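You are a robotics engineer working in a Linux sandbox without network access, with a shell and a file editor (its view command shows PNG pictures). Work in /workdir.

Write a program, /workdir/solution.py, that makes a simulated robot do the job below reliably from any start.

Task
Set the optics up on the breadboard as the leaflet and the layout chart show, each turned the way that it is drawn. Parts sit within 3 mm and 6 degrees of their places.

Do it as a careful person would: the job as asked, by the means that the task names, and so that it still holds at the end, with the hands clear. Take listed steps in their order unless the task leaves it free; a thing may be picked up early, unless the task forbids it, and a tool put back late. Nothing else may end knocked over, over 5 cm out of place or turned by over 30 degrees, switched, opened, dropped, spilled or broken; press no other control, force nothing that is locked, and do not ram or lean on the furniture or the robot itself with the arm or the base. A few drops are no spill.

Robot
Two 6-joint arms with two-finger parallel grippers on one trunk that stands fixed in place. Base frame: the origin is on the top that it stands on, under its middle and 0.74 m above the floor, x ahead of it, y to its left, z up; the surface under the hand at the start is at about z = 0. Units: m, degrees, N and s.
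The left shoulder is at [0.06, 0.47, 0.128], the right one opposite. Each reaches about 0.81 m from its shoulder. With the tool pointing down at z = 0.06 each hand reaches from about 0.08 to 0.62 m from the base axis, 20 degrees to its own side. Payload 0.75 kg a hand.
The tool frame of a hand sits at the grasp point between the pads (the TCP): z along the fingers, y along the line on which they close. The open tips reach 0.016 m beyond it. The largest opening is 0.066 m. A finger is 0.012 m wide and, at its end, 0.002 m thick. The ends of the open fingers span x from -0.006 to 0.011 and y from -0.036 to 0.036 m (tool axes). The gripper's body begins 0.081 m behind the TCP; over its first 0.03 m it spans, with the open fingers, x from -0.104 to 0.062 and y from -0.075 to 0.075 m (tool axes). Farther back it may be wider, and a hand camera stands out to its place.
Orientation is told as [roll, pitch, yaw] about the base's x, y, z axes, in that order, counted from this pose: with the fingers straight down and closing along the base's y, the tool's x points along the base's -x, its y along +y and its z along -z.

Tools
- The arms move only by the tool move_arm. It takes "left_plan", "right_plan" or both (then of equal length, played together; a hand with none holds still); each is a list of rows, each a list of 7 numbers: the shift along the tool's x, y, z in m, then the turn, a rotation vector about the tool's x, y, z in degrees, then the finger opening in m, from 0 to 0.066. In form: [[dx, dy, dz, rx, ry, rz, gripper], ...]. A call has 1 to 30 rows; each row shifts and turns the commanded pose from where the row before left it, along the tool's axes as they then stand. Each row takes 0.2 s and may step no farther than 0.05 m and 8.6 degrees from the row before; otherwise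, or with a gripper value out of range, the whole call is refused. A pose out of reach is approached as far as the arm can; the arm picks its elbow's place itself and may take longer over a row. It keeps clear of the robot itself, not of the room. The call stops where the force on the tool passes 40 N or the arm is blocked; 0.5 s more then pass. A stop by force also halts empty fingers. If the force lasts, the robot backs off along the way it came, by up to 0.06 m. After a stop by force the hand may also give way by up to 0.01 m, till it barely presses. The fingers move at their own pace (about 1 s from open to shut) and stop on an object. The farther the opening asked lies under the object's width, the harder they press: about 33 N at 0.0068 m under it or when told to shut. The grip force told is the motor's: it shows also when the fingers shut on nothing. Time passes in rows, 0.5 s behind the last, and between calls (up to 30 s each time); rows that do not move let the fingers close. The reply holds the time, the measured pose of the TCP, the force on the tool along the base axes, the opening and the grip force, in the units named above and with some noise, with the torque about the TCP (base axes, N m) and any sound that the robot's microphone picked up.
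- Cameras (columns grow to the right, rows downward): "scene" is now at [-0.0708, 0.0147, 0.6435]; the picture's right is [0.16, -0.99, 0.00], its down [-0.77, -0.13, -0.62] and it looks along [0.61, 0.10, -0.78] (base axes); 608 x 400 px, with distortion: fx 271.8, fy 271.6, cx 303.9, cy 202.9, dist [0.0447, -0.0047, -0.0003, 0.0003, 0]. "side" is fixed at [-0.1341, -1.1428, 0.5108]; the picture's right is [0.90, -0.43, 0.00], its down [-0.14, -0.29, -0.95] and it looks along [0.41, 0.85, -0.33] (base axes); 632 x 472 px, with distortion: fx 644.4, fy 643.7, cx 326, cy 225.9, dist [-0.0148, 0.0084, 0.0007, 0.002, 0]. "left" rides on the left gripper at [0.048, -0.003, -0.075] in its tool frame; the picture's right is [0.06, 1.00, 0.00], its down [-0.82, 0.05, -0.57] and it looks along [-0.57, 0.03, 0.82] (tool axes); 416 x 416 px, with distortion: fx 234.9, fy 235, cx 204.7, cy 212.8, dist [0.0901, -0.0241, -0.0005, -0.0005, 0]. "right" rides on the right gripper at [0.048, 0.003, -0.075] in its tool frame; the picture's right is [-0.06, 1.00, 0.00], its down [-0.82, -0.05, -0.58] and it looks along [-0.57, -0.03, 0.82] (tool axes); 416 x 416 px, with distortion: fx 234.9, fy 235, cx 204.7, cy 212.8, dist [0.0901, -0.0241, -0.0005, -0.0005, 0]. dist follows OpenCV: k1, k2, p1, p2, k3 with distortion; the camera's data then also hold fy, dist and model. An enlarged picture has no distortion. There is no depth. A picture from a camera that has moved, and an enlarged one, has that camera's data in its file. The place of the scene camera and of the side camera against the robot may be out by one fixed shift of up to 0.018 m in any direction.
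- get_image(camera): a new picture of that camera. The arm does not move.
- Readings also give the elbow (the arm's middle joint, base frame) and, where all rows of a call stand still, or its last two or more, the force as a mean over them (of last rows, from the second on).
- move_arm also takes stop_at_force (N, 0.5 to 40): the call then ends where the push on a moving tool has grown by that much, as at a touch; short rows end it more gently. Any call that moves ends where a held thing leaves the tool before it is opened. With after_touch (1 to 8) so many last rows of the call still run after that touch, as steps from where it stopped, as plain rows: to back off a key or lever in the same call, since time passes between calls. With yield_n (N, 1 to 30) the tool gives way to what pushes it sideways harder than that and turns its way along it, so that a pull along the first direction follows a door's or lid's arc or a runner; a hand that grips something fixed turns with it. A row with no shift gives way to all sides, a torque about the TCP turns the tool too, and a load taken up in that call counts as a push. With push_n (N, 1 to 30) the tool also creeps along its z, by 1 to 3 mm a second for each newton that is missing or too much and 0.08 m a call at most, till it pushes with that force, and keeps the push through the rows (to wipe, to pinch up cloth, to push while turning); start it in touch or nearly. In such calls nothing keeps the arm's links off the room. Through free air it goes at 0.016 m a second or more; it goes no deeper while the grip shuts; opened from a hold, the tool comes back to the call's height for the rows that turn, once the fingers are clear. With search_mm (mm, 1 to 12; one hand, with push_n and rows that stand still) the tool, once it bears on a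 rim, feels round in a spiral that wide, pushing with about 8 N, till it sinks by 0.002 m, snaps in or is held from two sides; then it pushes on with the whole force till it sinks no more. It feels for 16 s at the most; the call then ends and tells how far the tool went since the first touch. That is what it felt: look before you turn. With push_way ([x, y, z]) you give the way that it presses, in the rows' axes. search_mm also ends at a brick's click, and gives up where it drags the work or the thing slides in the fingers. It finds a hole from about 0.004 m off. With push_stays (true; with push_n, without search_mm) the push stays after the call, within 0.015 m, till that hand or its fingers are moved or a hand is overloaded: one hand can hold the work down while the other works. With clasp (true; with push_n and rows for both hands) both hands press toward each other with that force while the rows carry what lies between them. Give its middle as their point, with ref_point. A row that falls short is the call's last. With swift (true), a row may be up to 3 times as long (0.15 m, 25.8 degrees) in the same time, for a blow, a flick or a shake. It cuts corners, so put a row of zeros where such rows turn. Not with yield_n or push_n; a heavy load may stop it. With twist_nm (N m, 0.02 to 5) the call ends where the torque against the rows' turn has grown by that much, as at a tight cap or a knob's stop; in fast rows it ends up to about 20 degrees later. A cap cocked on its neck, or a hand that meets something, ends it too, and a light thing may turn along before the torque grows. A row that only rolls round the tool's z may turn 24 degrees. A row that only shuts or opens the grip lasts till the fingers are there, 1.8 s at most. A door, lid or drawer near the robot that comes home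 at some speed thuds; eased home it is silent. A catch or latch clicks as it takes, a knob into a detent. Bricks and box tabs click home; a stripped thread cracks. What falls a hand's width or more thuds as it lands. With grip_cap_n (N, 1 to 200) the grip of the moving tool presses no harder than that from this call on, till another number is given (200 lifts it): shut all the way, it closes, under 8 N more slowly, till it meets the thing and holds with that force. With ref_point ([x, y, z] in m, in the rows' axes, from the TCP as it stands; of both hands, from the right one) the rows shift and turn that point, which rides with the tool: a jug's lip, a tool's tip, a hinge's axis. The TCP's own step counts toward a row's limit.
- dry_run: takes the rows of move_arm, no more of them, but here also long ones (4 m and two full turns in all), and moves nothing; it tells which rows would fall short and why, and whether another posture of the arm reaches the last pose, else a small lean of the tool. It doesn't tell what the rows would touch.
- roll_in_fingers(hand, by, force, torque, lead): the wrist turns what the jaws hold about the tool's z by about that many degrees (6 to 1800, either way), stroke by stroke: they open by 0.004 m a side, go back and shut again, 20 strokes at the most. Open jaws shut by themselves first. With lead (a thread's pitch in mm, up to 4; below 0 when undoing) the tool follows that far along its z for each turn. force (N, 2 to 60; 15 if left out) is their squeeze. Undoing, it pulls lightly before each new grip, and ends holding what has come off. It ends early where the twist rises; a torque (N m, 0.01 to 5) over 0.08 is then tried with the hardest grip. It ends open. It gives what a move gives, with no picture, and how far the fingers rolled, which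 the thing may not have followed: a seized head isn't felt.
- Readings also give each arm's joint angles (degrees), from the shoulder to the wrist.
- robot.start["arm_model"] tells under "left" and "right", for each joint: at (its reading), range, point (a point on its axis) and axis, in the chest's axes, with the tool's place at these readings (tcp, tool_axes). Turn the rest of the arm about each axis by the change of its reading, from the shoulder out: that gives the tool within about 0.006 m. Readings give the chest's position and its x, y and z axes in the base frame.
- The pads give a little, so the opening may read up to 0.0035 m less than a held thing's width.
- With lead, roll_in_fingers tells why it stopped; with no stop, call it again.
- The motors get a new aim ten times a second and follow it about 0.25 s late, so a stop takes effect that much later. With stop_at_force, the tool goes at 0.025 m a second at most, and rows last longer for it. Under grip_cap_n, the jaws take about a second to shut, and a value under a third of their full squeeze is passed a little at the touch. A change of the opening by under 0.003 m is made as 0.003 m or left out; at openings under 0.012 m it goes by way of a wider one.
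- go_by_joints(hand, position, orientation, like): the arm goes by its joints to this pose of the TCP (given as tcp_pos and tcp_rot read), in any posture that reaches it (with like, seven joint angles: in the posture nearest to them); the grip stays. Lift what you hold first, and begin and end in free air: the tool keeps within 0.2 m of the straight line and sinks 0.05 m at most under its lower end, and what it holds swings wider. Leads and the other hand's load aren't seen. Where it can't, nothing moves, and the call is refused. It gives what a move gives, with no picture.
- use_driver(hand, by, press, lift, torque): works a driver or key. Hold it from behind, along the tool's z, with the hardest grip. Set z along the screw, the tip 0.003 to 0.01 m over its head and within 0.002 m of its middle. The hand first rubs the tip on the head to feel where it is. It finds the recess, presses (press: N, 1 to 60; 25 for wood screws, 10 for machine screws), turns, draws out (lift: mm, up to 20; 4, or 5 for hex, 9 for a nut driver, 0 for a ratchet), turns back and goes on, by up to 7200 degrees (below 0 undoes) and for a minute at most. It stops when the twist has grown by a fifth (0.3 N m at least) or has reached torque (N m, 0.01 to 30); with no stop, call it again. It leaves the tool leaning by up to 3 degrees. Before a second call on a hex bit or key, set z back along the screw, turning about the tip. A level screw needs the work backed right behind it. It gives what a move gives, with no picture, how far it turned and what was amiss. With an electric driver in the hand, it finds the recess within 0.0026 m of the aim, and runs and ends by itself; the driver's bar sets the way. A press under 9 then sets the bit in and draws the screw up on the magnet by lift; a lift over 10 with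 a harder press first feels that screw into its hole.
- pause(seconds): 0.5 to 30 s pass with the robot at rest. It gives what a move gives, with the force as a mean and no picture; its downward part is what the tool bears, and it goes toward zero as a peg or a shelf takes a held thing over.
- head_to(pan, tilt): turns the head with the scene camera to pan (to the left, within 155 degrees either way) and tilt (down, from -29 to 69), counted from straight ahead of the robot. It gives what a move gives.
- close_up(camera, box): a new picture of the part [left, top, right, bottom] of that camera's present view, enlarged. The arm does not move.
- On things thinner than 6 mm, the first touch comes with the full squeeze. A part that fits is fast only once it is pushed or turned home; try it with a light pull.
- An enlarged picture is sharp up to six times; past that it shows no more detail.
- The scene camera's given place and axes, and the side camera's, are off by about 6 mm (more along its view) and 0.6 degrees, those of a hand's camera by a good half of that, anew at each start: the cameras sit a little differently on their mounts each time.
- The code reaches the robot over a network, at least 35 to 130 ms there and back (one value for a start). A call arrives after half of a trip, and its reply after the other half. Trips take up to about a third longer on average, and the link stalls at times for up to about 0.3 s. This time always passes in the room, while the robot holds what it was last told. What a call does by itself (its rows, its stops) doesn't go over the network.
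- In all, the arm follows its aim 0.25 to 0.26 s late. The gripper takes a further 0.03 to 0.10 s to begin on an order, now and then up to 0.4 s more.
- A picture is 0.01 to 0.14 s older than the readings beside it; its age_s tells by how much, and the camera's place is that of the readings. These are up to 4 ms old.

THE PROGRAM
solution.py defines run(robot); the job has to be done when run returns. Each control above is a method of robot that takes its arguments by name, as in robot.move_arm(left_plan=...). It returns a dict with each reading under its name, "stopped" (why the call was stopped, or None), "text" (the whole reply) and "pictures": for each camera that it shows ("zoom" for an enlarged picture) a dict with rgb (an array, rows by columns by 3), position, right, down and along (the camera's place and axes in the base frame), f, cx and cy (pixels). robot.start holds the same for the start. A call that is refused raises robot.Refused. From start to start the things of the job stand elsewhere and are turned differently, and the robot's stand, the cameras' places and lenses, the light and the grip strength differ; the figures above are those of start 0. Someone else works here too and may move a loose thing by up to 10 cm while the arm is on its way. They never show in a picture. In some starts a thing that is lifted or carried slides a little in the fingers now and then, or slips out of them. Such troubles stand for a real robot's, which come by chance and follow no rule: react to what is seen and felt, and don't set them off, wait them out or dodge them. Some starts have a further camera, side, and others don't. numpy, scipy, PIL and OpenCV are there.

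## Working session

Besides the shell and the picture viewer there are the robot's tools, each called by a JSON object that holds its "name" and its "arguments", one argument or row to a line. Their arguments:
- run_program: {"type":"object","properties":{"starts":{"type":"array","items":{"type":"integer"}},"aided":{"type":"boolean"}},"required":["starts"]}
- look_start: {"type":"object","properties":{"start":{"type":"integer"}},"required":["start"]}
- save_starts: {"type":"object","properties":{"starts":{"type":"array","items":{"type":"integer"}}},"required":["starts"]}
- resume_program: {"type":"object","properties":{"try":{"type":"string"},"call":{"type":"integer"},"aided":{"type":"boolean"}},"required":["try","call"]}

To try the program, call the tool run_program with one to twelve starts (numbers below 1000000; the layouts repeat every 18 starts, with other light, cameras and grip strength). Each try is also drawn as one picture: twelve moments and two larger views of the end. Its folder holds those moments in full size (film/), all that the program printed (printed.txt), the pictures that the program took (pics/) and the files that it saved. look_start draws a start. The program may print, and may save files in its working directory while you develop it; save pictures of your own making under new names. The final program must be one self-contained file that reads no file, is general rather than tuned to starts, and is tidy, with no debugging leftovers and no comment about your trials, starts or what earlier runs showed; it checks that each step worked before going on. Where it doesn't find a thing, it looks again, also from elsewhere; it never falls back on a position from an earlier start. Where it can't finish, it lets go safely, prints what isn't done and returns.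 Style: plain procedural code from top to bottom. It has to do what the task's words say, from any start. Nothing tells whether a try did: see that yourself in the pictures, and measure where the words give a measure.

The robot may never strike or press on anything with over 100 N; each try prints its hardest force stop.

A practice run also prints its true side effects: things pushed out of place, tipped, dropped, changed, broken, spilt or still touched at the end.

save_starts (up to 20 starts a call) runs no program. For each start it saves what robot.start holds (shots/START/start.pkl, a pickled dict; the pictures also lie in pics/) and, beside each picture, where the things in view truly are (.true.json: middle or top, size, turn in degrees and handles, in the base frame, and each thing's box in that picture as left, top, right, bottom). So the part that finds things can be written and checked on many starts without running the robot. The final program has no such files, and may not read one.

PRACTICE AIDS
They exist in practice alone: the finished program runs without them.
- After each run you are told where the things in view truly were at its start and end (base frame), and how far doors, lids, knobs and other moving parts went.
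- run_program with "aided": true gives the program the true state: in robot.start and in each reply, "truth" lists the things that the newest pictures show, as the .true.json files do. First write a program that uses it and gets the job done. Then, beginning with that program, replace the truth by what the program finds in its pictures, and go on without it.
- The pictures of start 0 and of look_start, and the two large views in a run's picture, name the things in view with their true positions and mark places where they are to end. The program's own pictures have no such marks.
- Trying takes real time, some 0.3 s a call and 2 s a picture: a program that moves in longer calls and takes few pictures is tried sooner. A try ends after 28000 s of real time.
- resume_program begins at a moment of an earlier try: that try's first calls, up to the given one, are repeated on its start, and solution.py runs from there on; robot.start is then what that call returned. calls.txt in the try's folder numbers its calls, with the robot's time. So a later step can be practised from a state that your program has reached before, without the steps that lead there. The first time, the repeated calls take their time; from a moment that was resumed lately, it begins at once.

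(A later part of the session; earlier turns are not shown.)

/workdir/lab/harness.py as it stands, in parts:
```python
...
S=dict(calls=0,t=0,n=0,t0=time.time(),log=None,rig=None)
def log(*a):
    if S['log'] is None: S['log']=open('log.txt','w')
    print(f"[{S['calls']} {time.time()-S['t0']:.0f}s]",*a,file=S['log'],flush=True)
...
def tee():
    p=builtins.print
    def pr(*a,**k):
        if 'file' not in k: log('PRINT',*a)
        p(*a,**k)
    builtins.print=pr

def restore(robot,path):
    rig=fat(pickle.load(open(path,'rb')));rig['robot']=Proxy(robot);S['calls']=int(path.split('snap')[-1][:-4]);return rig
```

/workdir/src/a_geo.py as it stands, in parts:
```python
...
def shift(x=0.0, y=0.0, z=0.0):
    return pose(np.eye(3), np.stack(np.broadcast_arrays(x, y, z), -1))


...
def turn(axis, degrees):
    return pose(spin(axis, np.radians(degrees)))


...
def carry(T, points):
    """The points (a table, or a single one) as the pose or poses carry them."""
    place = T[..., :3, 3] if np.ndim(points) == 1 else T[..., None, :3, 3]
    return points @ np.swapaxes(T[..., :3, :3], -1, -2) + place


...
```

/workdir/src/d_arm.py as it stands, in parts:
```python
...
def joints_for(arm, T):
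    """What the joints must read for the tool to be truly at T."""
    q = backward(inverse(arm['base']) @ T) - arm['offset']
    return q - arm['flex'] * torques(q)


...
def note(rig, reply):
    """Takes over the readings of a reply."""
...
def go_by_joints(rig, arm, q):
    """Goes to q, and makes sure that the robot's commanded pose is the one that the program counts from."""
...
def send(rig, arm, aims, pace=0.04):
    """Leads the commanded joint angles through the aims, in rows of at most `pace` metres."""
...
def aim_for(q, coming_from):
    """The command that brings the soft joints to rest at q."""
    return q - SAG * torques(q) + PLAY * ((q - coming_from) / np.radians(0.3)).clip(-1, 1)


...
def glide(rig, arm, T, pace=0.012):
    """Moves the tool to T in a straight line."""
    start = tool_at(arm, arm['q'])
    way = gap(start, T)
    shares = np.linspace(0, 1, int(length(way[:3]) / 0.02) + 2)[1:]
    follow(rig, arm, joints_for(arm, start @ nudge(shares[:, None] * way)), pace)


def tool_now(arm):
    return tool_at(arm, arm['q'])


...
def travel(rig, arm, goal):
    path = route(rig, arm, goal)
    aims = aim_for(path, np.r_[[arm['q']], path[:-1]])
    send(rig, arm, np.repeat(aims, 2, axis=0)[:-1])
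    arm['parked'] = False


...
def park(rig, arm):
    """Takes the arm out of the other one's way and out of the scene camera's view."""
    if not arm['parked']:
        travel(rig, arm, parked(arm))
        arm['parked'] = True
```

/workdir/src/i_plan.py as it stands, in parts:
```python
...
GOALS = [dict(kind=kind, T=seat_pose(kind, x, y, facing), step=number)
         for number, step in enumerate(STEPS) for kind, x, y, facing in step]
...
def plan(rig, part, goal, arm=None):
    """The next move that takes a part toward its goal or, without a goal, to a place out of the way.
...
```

```bash
cd /workdir; head -75 runs/014_start0/log.txt | cut -c1-170
```

```text
[140 53s] SNAP
[140 54s] MOVE iris left cost 2.5/1 w37 tilt 22>22 from [-6.9 25.  12.6] up1.00 to [100. -40.  19.] up1.00
[144 57s] look iris share 0.63 score 160
[146 57s] fine [-0.18, -0.04, -0.32] 1.2 1.5 [-0.3, -0.44, -0.03, 0.13, -0.01, 0.01]
[146 57s] settle True [ 1.  -0.1  1.4  0.3  0.1  0.2]
[147 58s] fine [-0.06, 0.13, 0.32] 1.3 0.5 [-0.18, -1.07, 1.26, 0.04, -0.56, 0.47]
[148 58s] fine [-0.25, 0.18, 0.05] 0.7 2.1 [-0.17, -0.94, 0.74, 0.14, -0.07, 0.4]
[149 58s] fine [-0.35, 0.21, -0.23] 1.2 3.0 [-0.15, -0.58, 0.41, 0.26, 0.0, 0.29]
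[150 58s] fine [-0.3, 0.05, -0.17] 0.7 2.6 [-0.15, -0.89, 0.36, 0.27, -0.07, 0.27]
[151 59s] fine [-0.26, 0.05, -0.21] 0.8 2.2 [-0.13, -0.95, 0.26, 0.25, -0.14, 0.29]
[152 59s] fine [0.14, 0.01, 0.03] 0.1 1.2 [-0.13, -0.59, 0.13, 0.25, 0.07, 0.27]
[152 59s] settle True [-0.2 -0.5 -1.2 -0.5 -0.1  0.1]
[153 59s] shut -0.0009
[157 61s] grip iris share 0.62 score 159 [ 0.  -0.3 -0.3 -0.3 -0.  -0. ]
[157 61s] CARRY iris left cost 2.1/1 w36 tilt 21>21 from [-6.3 24.4 12.9] up1.00 to [100. -40.  19.] up1.00
[158 63s] TEXT move_arm stopped in row 29 (left hand): the held thing left the tool; the commanded pose is now the measured one heard: thud stopped in row 29 (left hand):
[158 63s] PRINT Trouble with the iris: the left arm was stopped: stopped in row 29 (left hand): the held thing left the tool; the commanded pose is now the measured one.
[158 63s] CARRY iris left cost 2.1/1 w6 tilt 21>21 from [-6.3 24.4 12.9] up1.00 to [100. -40.  19.] up1.00
[161 64s] PRINT Trouble with the iris: the iris has slipped out of the fingers.
[161 64s] SNAP
[188 80s] exam iris share 0.24 score -9 [165.9 -38.4  17.9   2.   -0.2 112.6]
[197 87s] exam iris share 0.52 score 39 [171.5 -40.   13.4   3.   -0.2  51.8]
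[206 98s] exam iris share 0.39 score -7 [169.6 -39.4  19.    3.   -0.2 112.6]
[215 104s] exam iris share 0.56 score 33 [171.2 -40.   13.8   3.   -0.2  51.8]
[233 116s] exam iris share 0.51 score 16 [171.6 -39.9  13.6   3.   -0.2 146.6]
[273 147s] exam iris share 0.53 score 45 [171.2 -40.5  14.3   3.   -0.2 112.9]
[273 147s] PRINT Trouble with the iris: no iris is in sight.
[273 147s] SNAP
[303 166s] exam iris share 0.48 score 21 [170.9 -40.   13.7   3.   -0.2 110.6]
[309 169s] exam iris share 0.13 score -8 [197.2 -29.2   7.7   2.    0.1  47.7]
[318 177s] exam iris share 0.53 score 19 [170.9 -40.4  13.9   3.   -0.2 110.6]
[327 181s] exam iris share 0.49 score 7 [171.5 -42.2   9.8   3.   -0.3  47.7]
[345 192s] exam iris share 0.36 score -6 [171.6 -40.3  11.    3.   -0.2 135. ]
[382 219s] exam iris share 0.60 score 71 [171.  -40.5  13.6   2.   -0.2 111.1]
[382 227s] MOVE iris right cost 8.2/2 w37 tilt 34>41 from [127.6 -35.2  22.4] up-0.20 to [ -10.  -455.6   12.6] up-0.08
[386 232s] look iris share 0.53 score 92
[388 233s] fine [-0.12, -1.23, -0.26] 3.7 1.4 [-0.42, 1.04, -2.05, 0.15, 1.44, -0.48]
[389 233s] fine [-0.2, -0.09, 0.34] 1.3 2.3 [-0.41, 0.83, -1.76, 0.19, 1.53, -0.5]
[389 233s] settle True [ 1.   0.8  1.7 -0.2 -0.9 -1. ]
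[390 233s] fine [-0.08, -1.31, -0.35] 4.0 0.9 [-0.5, 1.32, -2.67, 0.55, 1.85, -0.75]
[391 234s] fine [-0.09, -0.46, 0.12] 1.4 1.1 [-0.47, 1.02, -1.98, 0.05, 1.36, -0.69]
[392 234s] fine [-0.01, 0.03, 0.07] 0.3 0.1 [-0.48, 0.87, -1.45, 0.03, 0.88, -0.65]
[392 234s] settle True [ 0.1  0.2  0.1  0.3 -0.8 -0.9]
[393 234s] shut -0.0006
[397 236s] grip iris share 0.61 score 114 [-1.  -1.4  2.6 -0.4  0.4  0.4]
[397 244s] CARRY iris right cost 7.1/2 w36 tilt 34>41 from [127.1 -36.3  22. ] up-0.20 to [ -10.  -455.6   12.6] up-0.08
[400 250s] grip iris share 0.62 score 121 [-0.1  0.2 -0.2  0.1 -0.1 -0. ]
[400 250s] miss [16.5  3.5 -0.5  0.2  0.1 -0.6] 12.003287370479983
[401 251s] fine [0.23, -1.51, -0.93] 4.1 1.2 [-0.16, -0.51, -0.26, 0.44, 0.53, -0.9]
[402 251s] fine [0.14, -0.94, -0.46] 2.3 0.7 [-0.16, -0.45, -0.58, 0.53, 0.69, -0.98]
[403 252s] fine [0.12, 0.1, 0.11] 0.4 0.6 [-0.12, -0.46, -0.56, 0.73, 0.91, -0.97]
[405 253s] grip iris share 0.59 score 102 [ 1.2  1.1 -1.9  0.5 -0.5 -0.6]
[405 253s] miss [-5.6  1.1 -1.5  2.8 -0.3 -0.6] 2.9409352647356637
[406 253s] fine [0.72, -1.45, -0.63] 3.3 3.8 [0.03, -0.96, -1.2, 0.9, 1.31, -0.77]
[407 254s] fine [0.83, 0.22, -0.19] 0.8 4.4 [0.0, -1.0, -0.92, 0.72, 0.78, -1.13]
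[408 254s] fine [0.85, 0.19, -0.12] 0.6 4.5 [-0.04, -0.99, -0.96, 0.98, 0.69, -1.22]
[409 255s] fine [0.89, 0.17, -0.03] 0.4 4.7 [-0.03, -0.94, -0.97, 1.13, 0.71, -1.2]
[411 256s] grip iris share 0.62 score 99 [-0.6 -0.5  0.8 -0.4  0.3  0.3]
[411 256s] miss [-3.3 -2.1  0.1  0.9  0.2  1. ] 1.1480471319702548
[411 256s] fine [0.74, 0.55, -0.08] 1.1 3.9 [-0.12, -0.89, -0.96, 1.08, 0.61, -1.2]
[412 256s] fine [0.71, 0.55, 0.45] 1.7 3.8 [-0.03, -1.0, -0.72, 0.84, 0.85, -1.15]
[413 257s] fine [0.78, 0.1, 0.31] 1.0 4.1 [0.0, -0.92, -0.72, 0.83, 1.13, -1.05]
[414 257s] fine [0.79, 0.1, 0.17] 0.6 4.2 [-0.06, -0.91, -0.78, 1.07, 1.23, -1.21]
[415 257s] fine [0.74, 0.33, 0.12] 0.7 3.9 [-0.02, -0.99, -0.69, 1.15, 1.23, -1.17]
[416 258s] fine [0.74, 0.08, -0.21] 0.7 3.9 [-0.02, -0.97, -0.72, 1.2, 1.04, -1.19]
[417 258s] fine [0.77, 0.1, -0.18] 0.6 4.0 [-0.03, -0.96, -0.68, 1.24, 0.85, -1.17]
[418 258s] fine [0.78, 0.01, -0.05] 0.2 4.1 [-0.0, -0.93, -0.69, 1.2, 0.88, -1.15]
[420 260s] grip iris share 0.59 score 107 [-0.4 -0.3  0.8 -0.   0.1  0.3]
[420 260s] miss [-4.  -1.2  0.5 -0.5 -0.2  1.1] 0.8215739296627793
[420 260s] fine [0.64, 0.2, -0.21] 0.8 3.4 [-0.09, -0.88, -0.76, 1.19, 0.82, -1.21]
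[421 260s] fine [0.56, 0.46, -0.13] 1.0 3.0 [0.03, -0.95, -0.67, 1.24, 0.75, -1.13]
[422 261s] fine [0.62, -0.12, 0.32] 1.1 3.3 [-0.07, -0.94, -0.67, 1.17, 0.97, -1.21]
[423 261s] fine [0.61, -0.1, 0.18] 0.6 3.2 [-0.05, -0.94, -0.66, 1.06, 1.09, -1.19]
[424 261s] fine [0.62, -0.06, 0.18] 0.6 3.3 [-0.04, -0.94, -0.64, 0.97, 1.21, -1.15]
[425 262s] fine [0.62, -0.06, 0.18] 0.6 3.3 [-0.04, -0.94, -0.64, 0.93, 1.36, -1.15]
```

```bash
cd /workdir; cat > solution.py <<'E'
import sys; sys.path.insert(0,'/workdir/lab')
from harness import *
from j_act import *
def run(robot):
    tee();rig=restore(robot,'/workdir/runs/013_start0/snap140.pkl');np.set_printoptions(precision=2)
    park(rig,rig['arms']['right']);arm=rig['arms']['left']
    def show(w): log(w,f"t{S['last']['time_s']:.1f}",'lag',np.degrees(arm['aim']-aim_for(arm['q'],arm['q'])),'dq',np.degrees(arm['q']-S.get('q',0)),'tip',carry(tool_now(arm),np.array([0,0,.07]))*1e3);S['q']=arm['q']
    for T in (shift(.1,.03,.2)@turn('z',90)@DOWN,shift(-.05,.3,.2)@turn('z',-60)@DOWN@turn('y',30)):
        travel(rig,arm,joints_for(arm,T));show('travel')
        for i in range(3): send(rig,arm,[arm['aim']]);show('hold')
        glide(rig,arm,shift(z=-.028)@T);show('glide')
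        for i in range(4): send(rig,arm,[arm['aim']]);show('hold')
        note(rig,rig['robot'].pause(seconds=5));show('pause')
        for j,d in [(4,.2)]*3+[(4,-.2)]*4+[(3,.3)]*3+[(3,-.3)]*3+[(1,.3)]*5:
            send(rig,arm,[arm['aim']+np.radians(d)*np.eye(6)[j]]);show(f'step{j} {d}')
        note(rig,rig['robot'].pause(seconds=3));show('pause')
        go_by_joints(rig,arm,arm['aim']);show('gbj')
E
```

```text
(no output)
```

{"name": "resume_program", "arguments": {
  "try": "013_start0",
  "call": 140
}}

```text
start 0: the program ran to its end; ended at 294 s after 61 calls; force stops 0; side effects: none; picture: runs/015_start0/film.png
truly, at the start (base frame, m): fibre collimator middle [0.379, -0.032, 0.052], turned -23.0 degrees; half-wave plate middle [0.205, 0.525, 0.041], turned -62.0 degrees; brass iris middle [0.353, 0.075, 0.057], turned -178.0 degrees; silver mirror middle [0.426, 0.281, 0.017], turned -103.0 degrees; silver mirror middle [0.285, -0.158, 0.026], turned 1.0 degrees; silver mirror middle [0.269, 0.277, 0.017], turned -85.0 degrees; quarter-wave plate middle [0.329, -0.303, 0.049], turned 116.0 degrees; focusing lens middle [0.486, 0.1, 0.053], turned 65.0 degrees; red photodiode middle [0.176, 0.095, 0.047], turned 114.0 degrees; beam dump middle [0.495, -0.196, 0.039], turned 98.0 degrees; optical isolator middle [0.262, -0.36, 0.013], turned 167.0 degrees; splitter cube middle [0.279, 0.492, 0.015], turned 65.0 degrees; vapour cell middle [0.485, -0.389, 0.014], turned 71.0 degrees; magnetic shield middle [0.409, 0.504, 0.017], turned -114.0 degrees; filter block middle [0.531, -0.268, 0.018], turned 66.0 degrees; layout chart middle [0.669, -0.175, 0.133], turned -90.0 degrees
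truly, at the end (base frame, m): fibre collimator middle [0.379, -0.032, 0.052], turned -23.0 degrees; half-wave plate middle [0.205, 0.525, 0.041], turned -62.0 degrees; brass iris middle [0.353, 0.075, 0.057], turned -178.0 degrees; silver mirror middle [0.426, 0.281, 0.017], turned -103.0 degrees; silver mirror middle [0.285, -0.158, 0.026], turned 1.0 degrees; silver mirror middle [0.269, 0.277, 0.017], turned -85.0 degrees; quarter-wave plate middle [0.329, -0.303, 0.049], turned 116.0 degrees; focusing lens middle [0.486, 0.1, 0.053], turned 65.0 degrees; red photodiode middle [0.176, 0.095, 0.047], turned 114.0 degrees; beam dump middle [0.495, -0.196, 0.039], turned 98.0 degrees; optical isolator middle [0.262, -0.36, 0.013], turned 167.0 degrees; splitter cube middle [0.279, 0.492, 0.015], turned 65.0 degrees; vapour cell middle [0.485, -0.389, 0.014], turned 71.0 degrees; magnetic shield middle [0.409, 0.504, 0.017], turned -114.0 degrees; filter block middle [0.531, -0.268, 0.018], turned 66.0 degrees; leaflet middle [0.649, 0.312, 0.133], turned -86.0 degrees
```

```bash
cd /workdir; cat runs/015_start0/log.txt | cut -d' ' -f3- | tr -s ' ' | cut -c1-170
```

```text
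travel t228.8 lag [-0.24 3.04 -4.98 0.1 2.31 -0.53] dq [ -42.68 50.18 16.19 -3.69 114.71 -134.24] tip [ 88.08 40.12 125.14]
hold t229.5 lag [-0.25 3.11 -5.14 0.1 2.53 -0.55] dq [ 0.01 -0.07 0.15 0. -0.23 0.02] tip [ 88.62 39.71 125.05]
hold t230.3 lag [-0.25 3.11 -5.14 0.1 2.53 -0.55] dq [0. 0. 0. 0. 0. 0.] tip [ 88.62 39.71 125.05]
hold t231.0 lag [-0.25 3.19 -5.32 0.1 2.63 -0.55] dq [ 0. -0.08 0.18 0. -0.1 0.01] tip [ 88.63 39.72 124.95]
glide t232.1 lag [ 0.03 2.11 -3.18 0.19 1.99 -0.3 ] dq [-0.04 3.46 -1.73 0.04 -1.88 -0.02] tip [ 97.57 30.94 100.16]
hold t232.9 lag [ 0.02 2.72 -4.83 0.16 2.89 -0.27] dq [ 0.01 -0.62 1.66 0.03 -0.9 -0.03] tip [97.64 31.11 98.06]
hold t233.6 lag [ 0.02 2.79 -4.99 0.16 2.98 -0.28] dq [ 0. -0.07 0.16 0. -0.09 0.01] tip [97.64 31.12 97.96]
hold t234.4 lag [-0.01 2.52 -4.47 0.24 2.66 -0.27] dq [ 0.03 0.28 -0.53 -0.08 0.32 -0.01] tip [97.5 31.2 97.84]
hold t235.1 lag [-0.01 2.59 -4.64 0.24 2.75 -0.27] dq [ 0. -0.08 0.17 0. -0.1 0.01] tip [97.5 31.21 97.74]
pause t240.8 lag [-0.02 2.67 -4.92 0.16 2.88 -0.32] dq [ 0.01 -0.08 0.28 0.08 -0.13 0.05] tip [97.72 31.64 97.15]
step4 0.2 t241.5 lag [-0.05 2.69 -4.97 -0. 2.56 -0.19] dq [ 0.03 -0.01 0.05 0.16 0.52 -0.14] tip [96.54 34.14 97.04]
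step4 0.2 t242.2 lag [-0.02 1.84 -2.73 -0.12 1.36 -0.22] dq [-0.03 0.85 -2.25 0.12 1.4 0.03] tip [96.14 34.78 99.75]
step4 0.2 t243.0 lag [-0.04 1.37 -4.03 -0.02 2.35 -0.16] dq [ 0.02 0.48 1.31 -0.1 -0.8 -0.06] tip [95.84 34.76 88.78]
step4 -0.2 t243.7 lag [-0.01 2.51 -5.55 -0.1 2.73 -0.19] dq [-0.02 -1.15 1.52 0.08 -0.58 0.03] tip [95.25 35.48 92.51]
step4 -0.2 t244.5 lag [-0.02 2.35 -3.6 -0.05 1.6 -0.22] dq [ 0.01 0.16 -1.95 -0.05 0.95 0.03] tip [ 95.88 34.69 100.44]
step4 -0.2 t245.2 lag [-0.03 1.72 -2.43 -0.04 0.85 -0.29] dq [ 0. 0.63 -1.17 -0.01 0.55 0.07] tip [ 96.12 34.46 100.03]
step4 -0.2 t245.9 lag [-0.02 0.33 0.39 -0.08 -0.56 -0.23] dq [-0.01 1.4 -2.82 0.04 1.21 -0.06] tip [ 97.02 33.75 100.07]
step3 0.3 t246.7 lag [-0.04 0.33 0.39 0.07 -0.55 -0.1 ] dq [ 0.02 -0. 0. 0.15 -0.01 -0.13] tip [ 97.62 34.3 100.08]
step3 0.3 t247.4 lag [-0.03 1.46 -1.87 0.34 0.87 -0.07] dq [-0.01 -1.13 2.26 0.02 -1.41 -0.03] tip [ 98.53 33.5 100.21]
step3 0.3 t248.3 lag [-0.05 0.34 0.39 0.13 -0.33 -0.03] dq [ 0.02 1.12 -2.26 0.51 1.19 -0.04] tip [100.04 35.36 100.21]
step3 -0.3 t249.1 lag [-0.06 0.33 0.39 -0.17 -0.32 -0.04] dq [ 0.01 0. 0. 0. -0. 0.01] tip [100.1 35.4 100.18]
step3 -0.3 t249.8 lag [-0.01 0.34 0.39 0.15 -0.35 -0.05] dq [-0.05 -0.01 0. -0.62 0.03 0.01] tip [ 97.84 33.17 100.24]
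step3 -0.3 t250.6 lag [-0.02 0.33 0.39 -0.07 -0.41 0.07] dq [ 0.02 0.01 0. -0.08 0.06 -0.11] tip [ 97.52 33.25 100.16]
step1 0.3 t251.4 lag [-0.02 -0.29 -0.44 -0.04 0.43 0.13] dq [-0.01 0.93 0.83 -0.03 -0.85 -0.06] tip [98.28 32.29 87.09]
step1 0.3 t252.2 lag [-0.02 1.59 -4.35 -0.1 2.49 0.09] dq [-0. -1.58 3.92 0.06 -2.06 0.03] tip [98.23 32.66 83.4 ]
step1 0.3 t252.9 lag [-0.04 2.14 -5.05 -0.11 2.94 0.04] dq [ 0.02 -0.25 0.7 0.01 -0.45 0.05] tip [98.57 32.69 82.41]
step1 0.3 t253.7 lag [-0.03 0.17 0.39 -0.04 -0.53 0.06] dq [-0. 2.27 -5.46 -0.07 3.47 -0.02] tip [96.51 34.15 86.85]
step1 0.3 t254.4 lag [-0. 0.59 -0.92 -0.07 0.66 0.11] dq [-0.03 -0.12 1.31 0.03 -1.19 -0.05] tip [97.92 32.59 81.66]
pause t257.9 lag [-0.05 0.87 -2.25 -0.02 1.36 0.04] dq [ 0.05 -0.27 1.33 -0.04 -0.7 0.07] tip [97.92 32.99 77.85]
gbj t258.8 lag [-0.05 0.72 -1.93 -0.02 1.19 0.05] dq [ 0. 0.15 -0.32 -0. 0.17 -0.01] tip [97.9 32.98 77.95]
travel t263.9 lag [ 0.26 -0.62 1.26 -0.05 -0.52 0.68] dq [ 10.02 -54.23 83.84 13.42 -4.65 160.78] tip [-66.41 328.96 142.69]
hold t264.7 lag [ 0.25 -0.55 1.12 -0. -0.49 0.61] dq [ 0.01 -0.07 0.13 -0.04 -0.03 0.07] tip [-66.96 329.14 142.48]
hold t265.4 lag [ 0.28 -0.53 1.15 0.01 -0.53 0.63] dq [-0.02 -0.01 -0.02 -0.01 0.04 -0.02] tip [-67.06 329.04 142.68]
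hold t266.2 lag [ 0.27 -0.51 1.12 0.01 -0.52 0.62] dq [ 0. -0.03 0.03 0. -0.01 0. ] tip [-67.16 329.14 142.68]
glide t267.5 lag [ 0.05 0.73 0.64 -0.1 -0.51 -0.44] dq [-0.01 0.95 4.51 -0.13 -5.22 -0.87] tip [-67.89 330.63 113.91]
hold t268.3 lag [ 0.06 0.73 0.6 -0.09 -0.47 -0.43] dq [-0.01 -0.01 0.05 -0.01 -0.04 -0.02] tip [-67.98 330.63 113.71]
hold t269.0 lag [ 0.05 0.75 0.55 -0.09 -0.45 -0.43] dq [ 0. -0.02 0.05 0. -0.03 0. ] tip [-68.08 330.73 113.61]
hold t269.8 lag [ 0.05 0.75 0.54 -0.09 -0.43 -0.42] dq [ 0. 0. 0.01 -0. -0.02 -0. ] tip [-68.08 330.73 113.51]
hold t270.5 lag [ 0.05 0.77 0.49 -0.1 -0.41 -0.42] dq [ 0. -0.02 0.05 0. -0.03 0. ] tip [-68.17 330.83 113.41]
pause t276.0 lag [ 0.03 0.7 0.36 -0.09 -0.44 -0.39] dq [ 0.02 0.06 0.13 -0. 0.03 -0.03] tip [-68.88 331.36 112.81]
step4 0.2 t276.8 lag [-0.03 0.74 0.15 -0.07 0.04 -0.42] dq [ 0.06 -0.04 0.21 -0.02 -0.27 0.03] tip [-68.81 331.59 111.75]
step4 0.2 t277.5 lag [-0.02 0.64 0.13 -0.01 0.09 -0.45] dq [-0.01 0.1 0.01 -0.06 0.14 0.03] tip [-69.58 331.69 111.55]
step4 0.2 t278.3 lag [ 0.01 0.56 0.16 0.01 0.11 -0.4 ] dq [-0.03 0.08 -0.03 -0.02 0.18 -0.05] tip [-70.2 331.8 111.64]
step4 -0.2 t279.0 lag [-0.04 0.52 0.15 0.08 -0.07 -0.42] dq [ 0.05 0.04 0.01 -0.07 -0.02 0.02] tip [-70.31 331.76 111.33]
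step4 -0.2 t279.8 lag [-0.01 0.45 0.1 0.06 -0.25 -0.37] dq [-0.03 0.07 0.05 0.02 -0.02 -0.05] tip [-70.45 331.84 110.88]
step4 -0.2 t280.5 lag [ 0.01 0.29 0.08 -0.11 -0.3 -0.27] dq [-0.02 0.16 0.02 0.16 -0.15 -0.1 ] tip [-69.62 332.09 109.97]
step4 -0.2 t281.2 lag [ 0.05 0.25 0.18 -0.05 -0.22 -0.08] dq [-0.04 0.05 -0.09 -0.06 -0.27 -0.19] tip [-68.45 330.86 109.39]
step3 0.3 t282.0 lag [-0. 0.32 0.03 0.09 -0.07 -0.05] dq [ 0.05 -0.08 0.15 0.16 -0.15 -0.02] tip [-68.07 331.75 109.12]
step3 0.3 t282.7 lag [ 0.02 0.33 0.03 0.31 -0.04 -0.06] dq [-0.02 -0.01 0. 0.08 -0.04 0. ] tip [-67.76 331.9 109.14]
step3 0.3 t283.5 lag [ 0.03 0.23 0.13 0.34 -0.02 -0.02] dq [-0.01 0.1 -0.1 0.27 -0.02 -0.04] tip [-66.53 332.51 109.26]
step3 -0.3 t284.2 lag [ 0.03 0.23 0.14 0.04 -0.04 -0.02] dq [ 0. -0.01 -0.01 0. 0.02 0. ] tip [-66.53 332.51 109.36]
step3 -0.3 t285.0 lag [ 0.01 0.26 0.12 -0.04 -0.03 0.01] dq [ 0.01 -0.03 0.02 -0.22 -0.01 -0.03] tip [-67.2 331.82 109.15]
step3 -0.3 t285.7 lag [ 0. 0.25 0.1 -0.2 -0.07 -0.05] dq [ 0.01 0.01 0.02 -0.13 0.04 0.06] tip [-67.77 331.55 109.02]
step1 0.3 t286.4 lag [ 0.01 0.54 0.06 -0.15 0.06 -0.03] dq [-0.01 0.01 0.04 -0.05 -0.13 -0.02] tip [-67.61 331.15 108.56]
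step1 0.3 t287.2 lag [ 0.03 0.36 0.11 -0.11 -0.07 0.01] dq [-0.02 0.49 -0.04 -0.04 0.12 -0.05] tip [-68.14 331.15 106.8 ]
step1 0.3 t287.9 lag [ 0.04 0.62 0.11 -0.11 -0.04 0.02] dq [-0. 0.04 -0.01 -0. -0.03 -0.01] tip [-68.04 331.04 106.6 ]
step1 0.3 t288.7 lag [ 0.03 0.39 0.09 -0.08 -0.18 -0.01] dq [ 0. 0.53 0.02 -0.03 0.13 0.03] tip [-68.87 331.41 104.51]
step1 0.3 t289.4 lag [ 0.03 0.7 0.05 -0.03 -0.06 -0.01] dq [ 0. -0.01 0.03 -0.04 -0.12 -0. ] tip [-68.72 331.12 104.14]
pause t293.0 lag [ 0.02 0.6 0.1 -0.04 -0.01 -0.01] dq [ 0.01 0.1 -0.05 0. -0.05 -0. ] tip [-68.32 330.92 103.74]
gbj t293.7 lag [ 0.02 0.59 0.09 -0.03 0.01 -0. ] dq [ 0. 0.01 0.01 -0. -0.02 -0. ] tip [-68.32 330.92 103.64]
```

```bash
cd /workdir; grep -n "MOVE\|CARRY\|placed\|PRINT\|TEXT" runs/014_start0/log.txt | grep -v "does not go" | awk '{k=$3$4$5$6$7; if(k!=p)print; p=k}' | cut -c1-175 | head -90
```

```text
2:[140 54s] MOVE iris left cost 2.5/1 w37 tilt 22>22 from [-6.9 25.  12.6] up1.00 to [100. -40.  19.] up1.00
15:[157 61s] CARRY iris left cost 2.1/1 w36 tilt 21>21 from [-6.3 24.4 12.9] up1.00 to [100. -40.  19.] up1.00
16:[158 63s] TEXT move_arm stopped in row 29 (left hand): the held thing left the tool; the commanded pose is now the measured one heard: thud stopped in row 29 (left hand): t
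17:[158 63s] PRINT Trouble with the iris: the left arm was stopped: stopped in row 29 (left hand): the held thing left the tool; the commanded pose is now the measured one.
18:[158 63s] CARRY iris left cost 2.1/1 w6 tilt 21>21 from [-6.3 24.4 12.9] up1.00 to [100. -40.  19.] up1.00
19:[161 64s] PRINT Trouble with the iris: the iris has slipped out of the fingers.
35:[382 227s] MOVE iris right cost 8.2/2 w37 tilt 34>41 from [127.6 -35.2  22.4] up-0.20 to [ -10.  -455.6   12.6] up-0.08
46:[397 244s] CARRY iris right cost 7.1/2 w36 tilt 34>41 from [127.1 -36.3  22. ] up-0.20 to [ -10.  -455.6   12.6] up-0.08
82:[435 266s] placed [ 0.  -1.4  0.3  0.1 -0.4 -1.2]
84:[435 267s] MOVE iris right cost 3.8/1 w37 tilt 50>45 from [  -8.6 -455.9   12.5] up-0.09 to [100. -40.  19.] up1.00
100:[455 276s] CARRY iris right cost 2.5/1 w37 tilt 49>46 from [  -9.  -455.8   12.1] up-0.09 to [100. -40.  19.] up1.00
154:[511 301s] placed [-0.6  0.3  1.  -0.  -0.   1. ]
156:[511 303s] MOVE lens left cost 2.1/1 w37 tilt 15>15 from [125.5  50.   12.6] up1.00 to [-88.  270.   13.9] up1.00
170:[529 312s] CARRY lens left cost 2.0/1 w36 tilt 14>14 from [126.6  50.5  12.9] up1.00 to [-88.  270.   13.9] up1.00
204:[565 331s] placed [-0.6  0.2  2.   0.   0.1 -0.1]
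206:[565 331s] MOVE half-wave plate left cost 2.1/1 w37 tilt 15>15 from [-155.   475.    -0.3] up1.00 to [100.  30.  19.] up1.00
217:[579 337s] CARRY half-wave plate left cost 2.0/1 w37 tilt 15>14 from [-155.2  475.    -0.2] up1.00 to [100.  30.  19.] up1.00
1454:[1714 817s] placed [-0.1 -0.8  0.7 -0.  -0.  -0.4]
1456:[1714 818s] MOVE isolator right cost 4.0/2 w26 tilt 0>0 from [ -97.8 -409.7   -0.4] up1.00 to [-220.  -50.    0.] up1.00
1471:[1733 826s] CARRY isolator right cost 4.0/2 w25 tilt 1>1 from [ -98.  -410.    -0.2] up1.00 to [-220.  -50.    0.] up1.00
1515:[1780 847s] placed [ 0.1 -0.3 -0.1  0.   0.   0.7]
1517:[1780 847s] MOVE isolator left cost 2.0/1 w26 tilt 0>0 from [-219.8  -49.8   -0.1] up1.00 to [100.  100.   68.6] up1.00
1532:[1799 855s] CARRY isolator left cost 2.0/1 w25 tilt 0>0 from [-219.7  -50.5   -0.1] up1.00 to [100.  100.   68.6] up1.00
1588:[1850 880s] placed [ 0.4  0.9  1.1  0.  -0.1  0. ]
1590:[1850 880s] MOVE fibre collimator left cost 2.1/1 w34 tilt 15>15 from [ 19.  -80.4  13.2] up1.00 to [100. 170.  19.] up1.00
1608:[1871 888s] CARRY fibre collimator left cost 2.0/1 w33 tilt 15>15 from [ 19.1 -80.4  13.2] up1.00 to [100. 170.  19.] up1.00
1621:[1886 896s] placed [ 0.4  0.9  0.9  0.   0.  -0.3]
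1623:[1886 897s] MOVE lens left cost 2.4/1 w37 tilt 30>30 from [-88.3 270.7  15.9] up1.00 to [   0. -100.   19.] up1.00
1633:[1899 903s] CARRY lens left cost 2.2/1 w36 tilt 31>31 from [-88.1 270.5  16.5] up1.00 to [   0. -100.   19.] up1.00
2611:[2815 1295s] placed [ 0.8 -0.3  0.8 -0.  -0.  -0.1]
2613:[2815 1296s] MOVE photodiode right cost 2.3/1 w30 tilt 0>0 from [-183.2   45.9   -0.4] up1.00 to [  52. -100.   19.] up1.00
2630:[2836 1304s] CARRY photodiode right cost 2.0/1 w29 tilt 1>1 from [-183.4   45.6   -0.4] up1.00 to [  52. -100.   19.] up1.00
2657:[2864 1316s] placed [ 0.2  0.2  1.1  0.1 -0.1  0.7]
2659:[2864 1327s] MOVE mirror right cost 6.8/2 w38 tilt 11>7 from [ -76.3 -167.2   38.2] up-0.44 to [-250.8   66.1   14.1] up-0.14
2670:[2878 1338s] CARRY mirror right cost 6.7/2 w37 tilt 11>7 from [ -76.5 -167.6   37.9] up-0.44 to [-250.8   66.1   14.1] up-0.14
2713:[2925 1362s] placed [-0.7 -0.2  0.2 -0.5  1.2 -0.5]
2715:[2925 1371s] MOVE mirror right cost 3.9/1 w38 tilt 54>45 from [-250.8   65.7   14.8] up-0.16 to [ 100. -170.   19.] up1.00
2732:[2946 1381s] CARRY mirror right cost 2.5/1 w37 tilt 55>45 from [-251.3   65.5   15. ] up-0.16 to [ 100. -170.   19.] up1.00
2778:[2993 1406s] placed [ 0.   0.2  1.  -0.  -0.  -0.2]
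2780:[2993 1412s] MOVE mirror left cost 7.7/2 w40 tilt 16>38 from [-50.1 227.6  11.4] up-0.01 to [-208.2   23.1   17.9] up0.00
2792:[3009 1426s] CARRY mirror left cost 7.1/2 w40 tilt 14>41 from [-49.5 226.8  10.3] up-0.00 to [-208.2   23.1   17.9] up0.00
2835:[3055 1449s] placed [ 0.1 -0.1 -1.2  0.2 -2.8 -0. ]
2837:[3055 1451s] MOVE mirror left cost 3.8/1 w17 tilt 45>45 from [-207.2   22.4   17.8] up0.00 to [ -55. -170.   19.] up1.00
2848:[3069 1458s] CARRY mirror left cost 2.4/1 w16 tilt 46>45 from [-206.2   22.6   18.7] up-0.00 to [ -55. -170.   19.] up1.00
3003:[3212 1517s] CARRY mirror left cost 2.5/1 w16 tilt 46>45 from [-206.2   22.6   18.7] up-0.00 to [ -55. -170.   19.] up1.00
3789:[3944 1811s] CARRY mirror left cost 2.6/1 w16 tilt 44>46 from [-206.2   22.6   18.7] up-0.00 to [ -55. -170.   19.] up1.00
3902:[4048 1850s] CARRY mirror left cost 2.8/1 w16 tilt 41>49 from [-206.2   22.6   18.7] up-0.00 to [-88.  270.   13.9] up1.00
3923:[4072 1863s] placed [-0.4 -0.7  1.1  0.1 -0.1  1.7]
3925:[4072 1863s] MOVE quarter-wave plate right cost 2.4/1 w37 tilt 30>30 from [ -30.4 -353.2    7.4] up1.00 to [-55.  75.  19.] up1.00
3936:[4087 1869s] CARRY quarter-wave plate right cost 2.2/1 w37 tilt 29>29 from [ -30.9 -352.6    7.3] up1.00 to [-55.  75.  19.] up1.00
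3986:[4139 1890s] placed [ 0.5  0.7  1.3 -0.  -0.  -0.1]
3988:[4139 1890s] MOVE filter right cost 4.0/2 w36 tilt 0>0 from [ 170.2 -318.1   -0.5] up1.00 to [-220.  -50.    0.] up1.00
4007:[4162 1899s] CARRY filter right cost 4.0/2 w35 tilt 1>1 from [ 170.6 -318.    -1.1] up1.00 to [-220.  -50.    0.] up1.00
4043:[4203 1917s] placed [ 0.9  0.6 -0.4 -0.  -0.1  0.2]
4045:[4203 1917s] MOVE filter left cost 2.0/1 w36 tilt 0>0 from [-219.1  -49.4   -0.4] up1.00 to [-55.  125.   63.7] up1.00
4057:[4219 1925s] CARRY filter left cost 2.0/1 w35 tilt 0>0 from [-218.7  -49.8    0.1] up1.00 to [-55.  125.   63.7] up1.00
4073:[4237 1932s] placed [-0.9 -0.6  1.3 -0.   0.1 -0. ]
4075:[4237 1950s] MOVE mirror left cost 2.1/1 w38 tilt 0>0 from [-86.9 269.8  15. ] up1.00 to [-55. 175.  19.] up1.00
4086:[4251 1961s] CARRY mirror left cost 2.0/1 w37 tilt 1>1 from [-87.2 269.5  15.4] up1.00 to [-55. 175.  19.] up1.00
4113:[4280 1976s] placed [-0.6  0.3  1.5 -0.1  0.2  0.1]
4115:[4280 1976s] MOVE vapour cell right cost 2.6/1 w25 tilt 15>15 from [ 123.9 -438.5   -0.9] up1.00 to [-55.   -8.   67.7] up1.00
4128:[4297 1982s] CARRY vapour cell right cost 2.2/1 w24 tilt 15>15 from [ 123.4 -438.3   -0.8] up1.00 to [-55.   -8.   67.7] up1.00
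4162:[4331 2000s] placed [-0.4 -0.   1.6  0.1  0.  -0.6]
4164:[4331 2000s] MOVE beam dump right cost 2.0/1 w31 tilt 0>0 from [ 134.  -245.7    0.7] up1.00 to [-112. -100.   19.] up1.00
4176:[4346 2007s] CARRY beam dump right cost 2.0/1 w31 tilt 1>1 from [ 133.9 -246.    -0.6] up1.00 to [-112. -100.   19.] up1.00
4224:[4396 2032s] placed [-0.4  0.3  1.5 -0.  -0.1  0.8]
4226:[4396 2032s] MOVE splitter cube left cost 2.1/1 w30 tilt 15>15 from [-81.1 441.7  -0.9] up1.00 to [ -55.  -100.    66.7] up1.00
4239:[4413 2039s] CARRY splitter cube left cost 2.1/1 w29 tilt 17>17 from [-81.  441.9  -0.8] up1.00 to [ -55.  -100.    66.7] up1.00
4425:[4586 2106s] placed [ 0.3  0.2  1.   0.  -0.  -0.4]
4427:[4586 2106s] MOVE shield left cost 2.0/1 w40 tilt 1>0 from [ 48.1 453.9  -1.1] up1.00 to [-55.   -8.   67.6] up1.00
4438:[4600 2112s] CARRY shield left cost 2.0/1 w40 tilt 2>1 from [ 48.8 452.5  -2. ] up1.00 to [-55.   -8.   67.6] up1.00
4833:[4963 2273s] CARRY shield left cost 2.1/1 w40 tilt 18>17 from [ 48.8 452.5  -2. ] up1.00 to [-55.   -8.   67.6] up1.00
5335:[5420 2483s] CARRY shield left cost 2.2/1 w40 tilt 29>28 from [ 48.8 452.5  -2. ] up1.00 to [-55.   -8.   67.6] up1.00
5565:[5618 2573s] CARRY shield left cost 2.3/1 w40 tilt 36>35 from [ 48.8 452.5  -2. ] up1.00 to [-55.   -8.   67.6] up1.00
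```

```bash
cd /workdir; sed -n '218,262p' runs/014_start0/log.txt | cut -d' ' -f1,3- | cut -c1-130; echo; sed -n '4439,4475p' runs/014_start0/log.txt | cut -d' ' -f1,3- | cut -c1-130
```

```text
[582 grip half-wave plate share 0.61 score 118 [-0.1  1.2 -0.8  1.2  0.4 -0.1]
[582 bench bench share 0.62 score 0 [-0.6  0.2  1.1  0.   0.   0. ]
[582 miss [-5.2 -1.7 37.7  0.6  1.3 -0.2] 3.346046354908365
[583 fine [1.52, 0.2, 0.6] 3.0 15.1 [-0.3, 0.32, 0.61, 0.58, 0.53, 0.22]
[584 fine [1.26, -0.06, -0.13] 0.6 12.4 [-0.27, 2.01, 0.13, 0.45, 0.74, 0.22]
[585 fine [0.94, -0.07, -0.5] 2.4 9.2 [-0.29, 1.73, 0.06, 0.43, 0.34, 0.13]
[586 fine [0.82, 0.09, 0.0] 0.4 8.1 [-0.27, 1.54, 0.2, 0.51, 0.31, -0.01]
[588 grip half-wave plate share 0.67 score 112 [-0.   0.2  0.1  0.2  0.   0. ]
[588 bench bench share 0.59 score 0 [-0.6  0.4  1.   0.   0.   0. ]
[588 miss [-1.2 -0.4  0.8  0.2  0.4 -0.1] 0.6563090248428224
[589 dip [-0.1  1.6 23.8  0.9 -0.1 -0.2]
[592 grip half-wave plate share 0.62 score 116 [ 0.2 -0.6  0.6 -0.5 -0.3 -0.2]
[592 bench bench share 0.63 score 0 [-0.4  0.1  1.1  0.   0.   0. ]
[592 miss [-2.6 -2.8 24.2 -1.3  1.   0. ] 0.9021656829530638
[593 fine [2.36, 0.4, 0.65] 3.6 23.4 [0.08, 1.9, 0.84, 0.23, 0.34, 0.32]
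[594 fine [1.3, 0.34, -0.07] 1.6 12.8 [0.09, 1.87, 0.67, 0.5, 0.35, 0.08]
[595 fine [1.15, 0.22, -0.11] 1.1 11.3 [0.1, 1.76, 0.59, 0.64, 0.33, -0.02]
[596 fine [0.99, -0.04, -0.12] 0.6 9.8 [0.04, 1.64, 0.53, 0.67, 0.28, -0.07]
[597 fine [0.99, -0.07, -0.12] 0.6 9.7 [0.03, 1.63, 0.52, 0.64, 0.2, -0.09]
[598 fine [0.98, -0.1, -0.13] 0.8 9.6 [0.05, 1.58, 0.61, 0.49, 0.01, -0.03]
[599 fine [0.96, -0.13, -0.12] 0.8 9.4 [0.04, 1.57, 0.59, 0.42, -0.06, -0.06]
[600 fine [0.71, -0.09, 0.24] 1.2 7.0 [0.05, 1.37, 0.51, 0.33, 0.29, -0.02]
[601 fine [0.68, -0.1, 0.19] 1.0 6.7 [0.04, 1.43, 0.34, 0.27, 0.58, -0.05]
[602 fine [0.66, -0.1, 0.19] 1.0 6.5 [0.04, 1.42, 0.31, 0.19, 0.76, -0.06]
[605 grip half-wave plate share 0.64 score 109 [-0.1  0.6 -0.5  0.4  0.2  0.1]
[605 bench bench share 0.57 score 0 [-0.4  0.   1.2  0.   0.   0. ]
[605 miss [-0.2  1.6 -1.6  0.7  0.1 -0.2] 2.265438041283651
[605 fine [0.61, 0.24, -0.41] 2.3 6.0 [0.02, 1.25, 0.65, 0.41, 0.05, -0.02]
[606 fine [0.57, 0.08, -0.54] 2.6 5.6 [0.03, 1.43, 0.23, 0.45, -0.02, -0.12]
[607 fine [0.61, 0.0, 0.24] 1.2 6.0 [-0.02, 1.42, 0.31, 0.54, 0.25, -0.17]
[608 fine [0.6, -0.03, 0.36] 1.7 6.0 [-0.0, 1.4, 0.35, 0.46, 0.54, -0.03]
[609 fine [0.59, -0.03, 0.25] 1.2 5.8 [-0.03, 1.44, 0.25, 0.51, 0.81, -0.1]
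[610 fine [0.59, -0.2, -0.38] 2.0 5.8 [-0.01, 1.35, 0.41, 0.26, 0.23, -0.08]
[611 fine [0.58, -0.11, -0.22] 1.2 5.7 [-0.01, 1.4, 0.3, 0.2, 0.19, -0.13]
[612 fine [0.57, -0.1, -0.19] 1.0 5.6 [-0.01, 1.37, 0.34, 0.12, 0.0, -0.12]
[613 fine [0.61, -0.11, 0.05] 0.6 6.0 [-0.02, 1.44, 0.29, 0.06, 0.15, -0.05]
[614 fine [0.59, 0.25, -0.04] 1.2 5.8 [-0.01, 1.28, 0.55, 0.28, -0.14, 0.01]
[617 grip half-wave plate share 0.73 score 113 [-0.   0.1 -0.1  0.2  0.  -0.1]
[617 bench bench share 0.60 score 0 [-0.4  0.3  1.   0.   0.   0. ]
[617 miss [-1.8 -0.3 -1.1  0.6  0.5 -0.2] 1.2976145331899174
[617 fine [0.63, 0.26, 0.1] 1.3 6.2 [-0.04, 1.2, 0.76, 0.48, -0.26, -0.01]
[618 fine [0.61, 0.18, 0.08] 0.9 6.0 [-0.02, 1.31, 0.52, 0.58, 0.03, -0.07]
[619 fine [0.62, 0.15, 0.15] 1.0 6.1 [-0.03, 1.24, 0.66, 0.72, 0.02, -0.07]
[620 fine [0.62, -0.38, -0.11] 1.8 6.1 [-0.04, 1.33, 0.49, 0.33, 0.04, -0.05]
[621 fine [0.63, -0.04, -0.22] 1.0 6.2 [-0.04, 1.35, 0.47, 0.36, -0.14, -0.04]

[4603 grip shield share 0.74 score 84 [-0.  -0.1 -2.6 -0.3 -0.8 -0.8]
[4603 bench bench share 0.73 score 0 [ 0.6 -0.1  0.   0.   0.   0. ]
[4603 miss [ 1.4  0.1 37.7  0.7 -2.2 -1.3] 2.373170741739713
[4604 fine [2.17, -0.4, 0.83] 3.8 18.8 [-0.14, 1.76, 0.55, -0.16, 0.67, -0.46]
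[4605 fine [0.99, -0.17, -0.37] 1.7 8.5 [-0.13, 1.52, 0.46, -0.28, 0.26, -0.24]
[4606 fine [0.97, 0.02, 0.04] 0.2 8.4 [-0.13, 1.46, 0.53, -0.21, 0.3, -0.28]
[4608 grip shield share 0.79 score 106 [-0.3  0.1  0.   0.1  0.5 -0.1]
[4608 bench bench share 0.81 score 0 [ 0.3 -0.1 -0.   0.   0.   0. ]
[4608 miss [0.  0.8 0.8 0.1 0.3 0.1] 0.7036945836030065
[4609 dip [ 0.4 -0.3 26.2 -0.4  1.1  0.2]
[4610 down [ 4.3  2.2  8.3  1.  -1.4 -0.4]
[4611 down [ 5.   2.5  7.3  1.1 -1.6 -0.3]
[4614 grip shield share 0.65 score 80 [ 1.  -0.2  1.1 -0.7 -1.1  0.3]
[4614 bench bench share 0.80 score 0 [ 0.3 -0.1 -0.1  0.   0.   0. ]
[4614 miss [ 3.8  2.1 20.2 -0.  -2.2 -0. ] 3.97497872353626
[4615 fine [2.11, -0.43, 1.13] 4.9 18.3 [-0.38, 1.34, 1.15, 0.01, 0.33, -0.58]
[4616 fine [0.64, -0.13, -0.15] 0.8 5.5 [-0.26, 1.26, 0.92, -0.29, 0.25, -0.43]
[4617 fine [0.61, -0.09, -0.2] 0.9 5.2 [-0.28, 1.26, 0.86, -0.3, 0.13, -0.46]
[4618 fine [0.47, 0.17, 0.2] 1.1 4.0 [-0.23, 1.12, 0.86, -0.22, 0.38, -0.45]
[4619 fine [0.45, 0.18, 0.25] 1.3 3.9 [-0.22, 1.07, 0.93, -0.08, 0.52, -0.44]
[4620 fine [0.45, 0.1, -0.39] 1.6 3.8 [-0.27, 1.12, 0.83, 0.07, 0.18, -0.46]
[4621 fine [0.4, -0.03, 0.12] 0.5 3.5 [-0.19, 1.12, 0.76, -0.13, 0.45, -0.39]
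[4622 fine [0.39, -0.05, 0.09] 0.4 3.4 [-0.18, 1.07, 0.83, -0.2, 0.45, -0.36]
[4624 grip shield share 0.69 score 125 [-1.   0.2 -1.4  0.8  2.8 -0.2]
[4624 bench bench share 0.75 score 0 [ 0.4 -0.2 -0.   0.   0.   0. ]
[4624 miss [-1.1  1.  -5.5  0.5  3.3 -0.3] 1.5384323824508197
[4625 fine [1.6, -0.51, 1.17] 5.2 13.9 [0.16, -0.43, 1.52, -0.44, -0.01, -0.11]
[4626 fine [1.51, -0.15, 0.22] 1.1 13.0 [0.12, -0.15, 0.86, -0.4, 0.68, -0.12]
[4627 fine [1.66, 0.25, -0.3] 1.6 14.3 [0.13, 0.04, 0.78, -0.13, 0.4, -0.14]
[4628 fine [1.7, 0.08, -0.19] 0.8 14.6 [0.11, 0.11, 0.74, -0.05, 0.32, -0.15]
[4629 fine [1.69, -0.05, -0.02] 0.2 14.5 [0.13, 0.05, 0.83, -0.16, 0.25, -0.11]
[4631 grip shield share 0.72 score 133 [-0.6 -0.1  0.4 -0.2  0.  -0.2]
[4631 bench bench share 0.83 score 0 [ 0.4 -0.1  0.1  0.   0.   0. ]
[4631 miss [-1.   0.8  7.5 -0.1 -0.7 -0.5] 1.571110318196114
[4632 fine [1.73, -0.58, 0.4] 2.9 15.0 [-0.48, 1.17, 0.65, 0.04, 0.02, -0.72]
[4633 fine [1.74, -0.24, 0.14] 1.1 15.0 [-0.32, 1.21, 0.59, -0.44, 0.14, -0.64]
[4634 fine [0.85, 0.34, 0.18] 1.5 7.3 [-0.25, 1.35, 0.61, -0.18, 0.3, -0.58]
```

```bash
cd /workdir; cat > solution.py <<'E'
import sys; sys.path.insert(0,'/workdir/lab')
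from harness import *
from j_act import *
def run(robot):
    tee();rig=restore(robot,'/workdir/runs/013_start0/snap140.pkl');np.set_printoptions(precision=2)
    park(rig,rig['arms']['right']);arm=rig['arms']['left'];P=np.array([0,0,.07])
    def show(w):
        j=np.array(S['last']['left_joint angles'])[[0,1,3,4,5,6]]*(-1,1,1,-1,1,-1);a=np.degrees(aim_for(arm['q'],arm['q'])-arm['q']);tip=carry(tool_now(arm),P)*1e3
        log(w,'lag',(np.degrees(arm['aim'])-j-a)[1:5],'dj',(j-S.get('q',0))[1:5],'tip',(tip-S['tip']).round(1));S['q']=j
    m=plan(rig,rig['parts'][1],GOALS[1]);T=shift(z=.11)@m['T']@m['grasp']
    for T in (T,shift(-.05,.3,.2)@turn('z',-60)@DOWN@turn('y',30)):
        log(np.degrees(joints_for(arm,T)));S['tip']=carry(shift(z=-.028)@T,P)*1e3
        travel(rig,arm,joints_for(arm,T));show('travel')
        glide(rig,arm,shift(z=-.028)@T);show('glide')
        for i in range(2): send(rig,arm,[arm['aim']]);show('hold')
        for j,d in [(4,.15)]*5+[(4,-.15)]*7:
            send(rig,arm,[arm['aim']+np.radians(d)*np.eye(6)[j]]*2);show(f'step{j} {d}')
        for d in (0,0,.1,.1,.1,-.1,-.1,-.1):
            aim=arm['aim']+np.radians(d)*np.eye(6)[4];b=aim-np.radians([0,0,0,1,1,0])
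            send(rig,arm,[b,b,aim,aim]);show(f'back {d}')
        for j,d in [(1,.4)]*4:
            send(rig,arm,[arm['aim']+np.radians(d)*np.eye(6)[j]]*2);show(f'step{j} {d}')
E
```

```text
(no output)
```

{"name": "resume_program", "arguments": {
  "try": "013_start0",
  "call": 140
}}

```text
start 0: the program ran to its end; ended at 291 s after 57 calls; force stops 0; side effects: none; picture: runs/016_start0/film.png
truly, at the start (base frame, m): fibre collimator middle [0.379, -0.032, 0.052], turned -23.0 degrees; half-wave plate middle [0.205, 0.525, 0.041], turned -62.0 degrees; brass iris middle [0.353, 0.075, 0.057], turned -178.0 degrees; silver mirror middle [0.426, 0.281, 0.017], turned -103.0 degrees; silver mirror middle [0.285, -0.158, 0.026], turned 1.0 degrees; silver mirror middle [0.269, 0.277, 0.017], turned -85.0 degrees; quarter-wave plate middle [0.329, -0.303, 0.049], turned 116.0 degrees; focusing lens middle [0.486, 0.1, 0.053], turned 65.0 degrees; red photodiode middle [0.176, 0.095, 0.047], turned 114.0 degrees; beam dump middle [0.495, -0.196, 0.039], turned 98.0 degrees; optical isolator middle [0.262, -0.36, 0.013], turned 167.0 degrees; splitter cube middle [0.279, 0.492, 0.015], turned 65.0 degrees; vapour cell middle [0.485, -0.389, 0.014], turned 71.0 degrees; magnetic shield middle [0.409, 0.504, 0.017], turned -114.0 degrees; filter block middle [0.531, -0.268, 0.018], turned 66.0 degrees; layout chart middle [0.669, -0.175, 0.133], turned -90.0 degrees
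truly, at the end (base frame, m): fibre collimator middle [0.379, -0.032, 0.052], turned -23.0 degrees; half-wave plate middle [0.205, 0.525, 0.041], turned -62.0 degrees; brass iris middle [0.353, 0.075, 0.057], turned -178.0 degrees; silver mirror middle [0.426, 0.281, 0.017], turned -103.0 degrees; silver mirror middle [0.285, -0.158, 0.026], turned 1.0 degrees; silver mirror middle [0.269, 0.277, 0.017], turned -85.0 degrees; quarter-wave plate middle [0.329, -0.303, 0.049], turned 116.0 degrees; focusing lens middle [0.486, 0.1, 0.053], turned 65.0 degrees; red photodiode middle [0.176, 0.095, 0.047], turned 114.0 degrees; beam dump middle [0.495, -0.196, 0.039], turned 98.0 degrees; optical isolator middle [0.262, -0.36, 0.013], turned 167.0 degrees; splitter cube middle [0.279, 0.492, 0.015], turned 65.0 degrees; vapour cell middle [0.485, -0.389, 0.014], turned 71.0 degrees; magnetic shield middle [0.409, 0.504, 0.017], turned -114.0 degrees; filter block middle [0.531, -0.268, 0.018], turned 66.0 degrees; leaflet middle [0.649, 0.312, 0.133], turned -86.0 degrees
```

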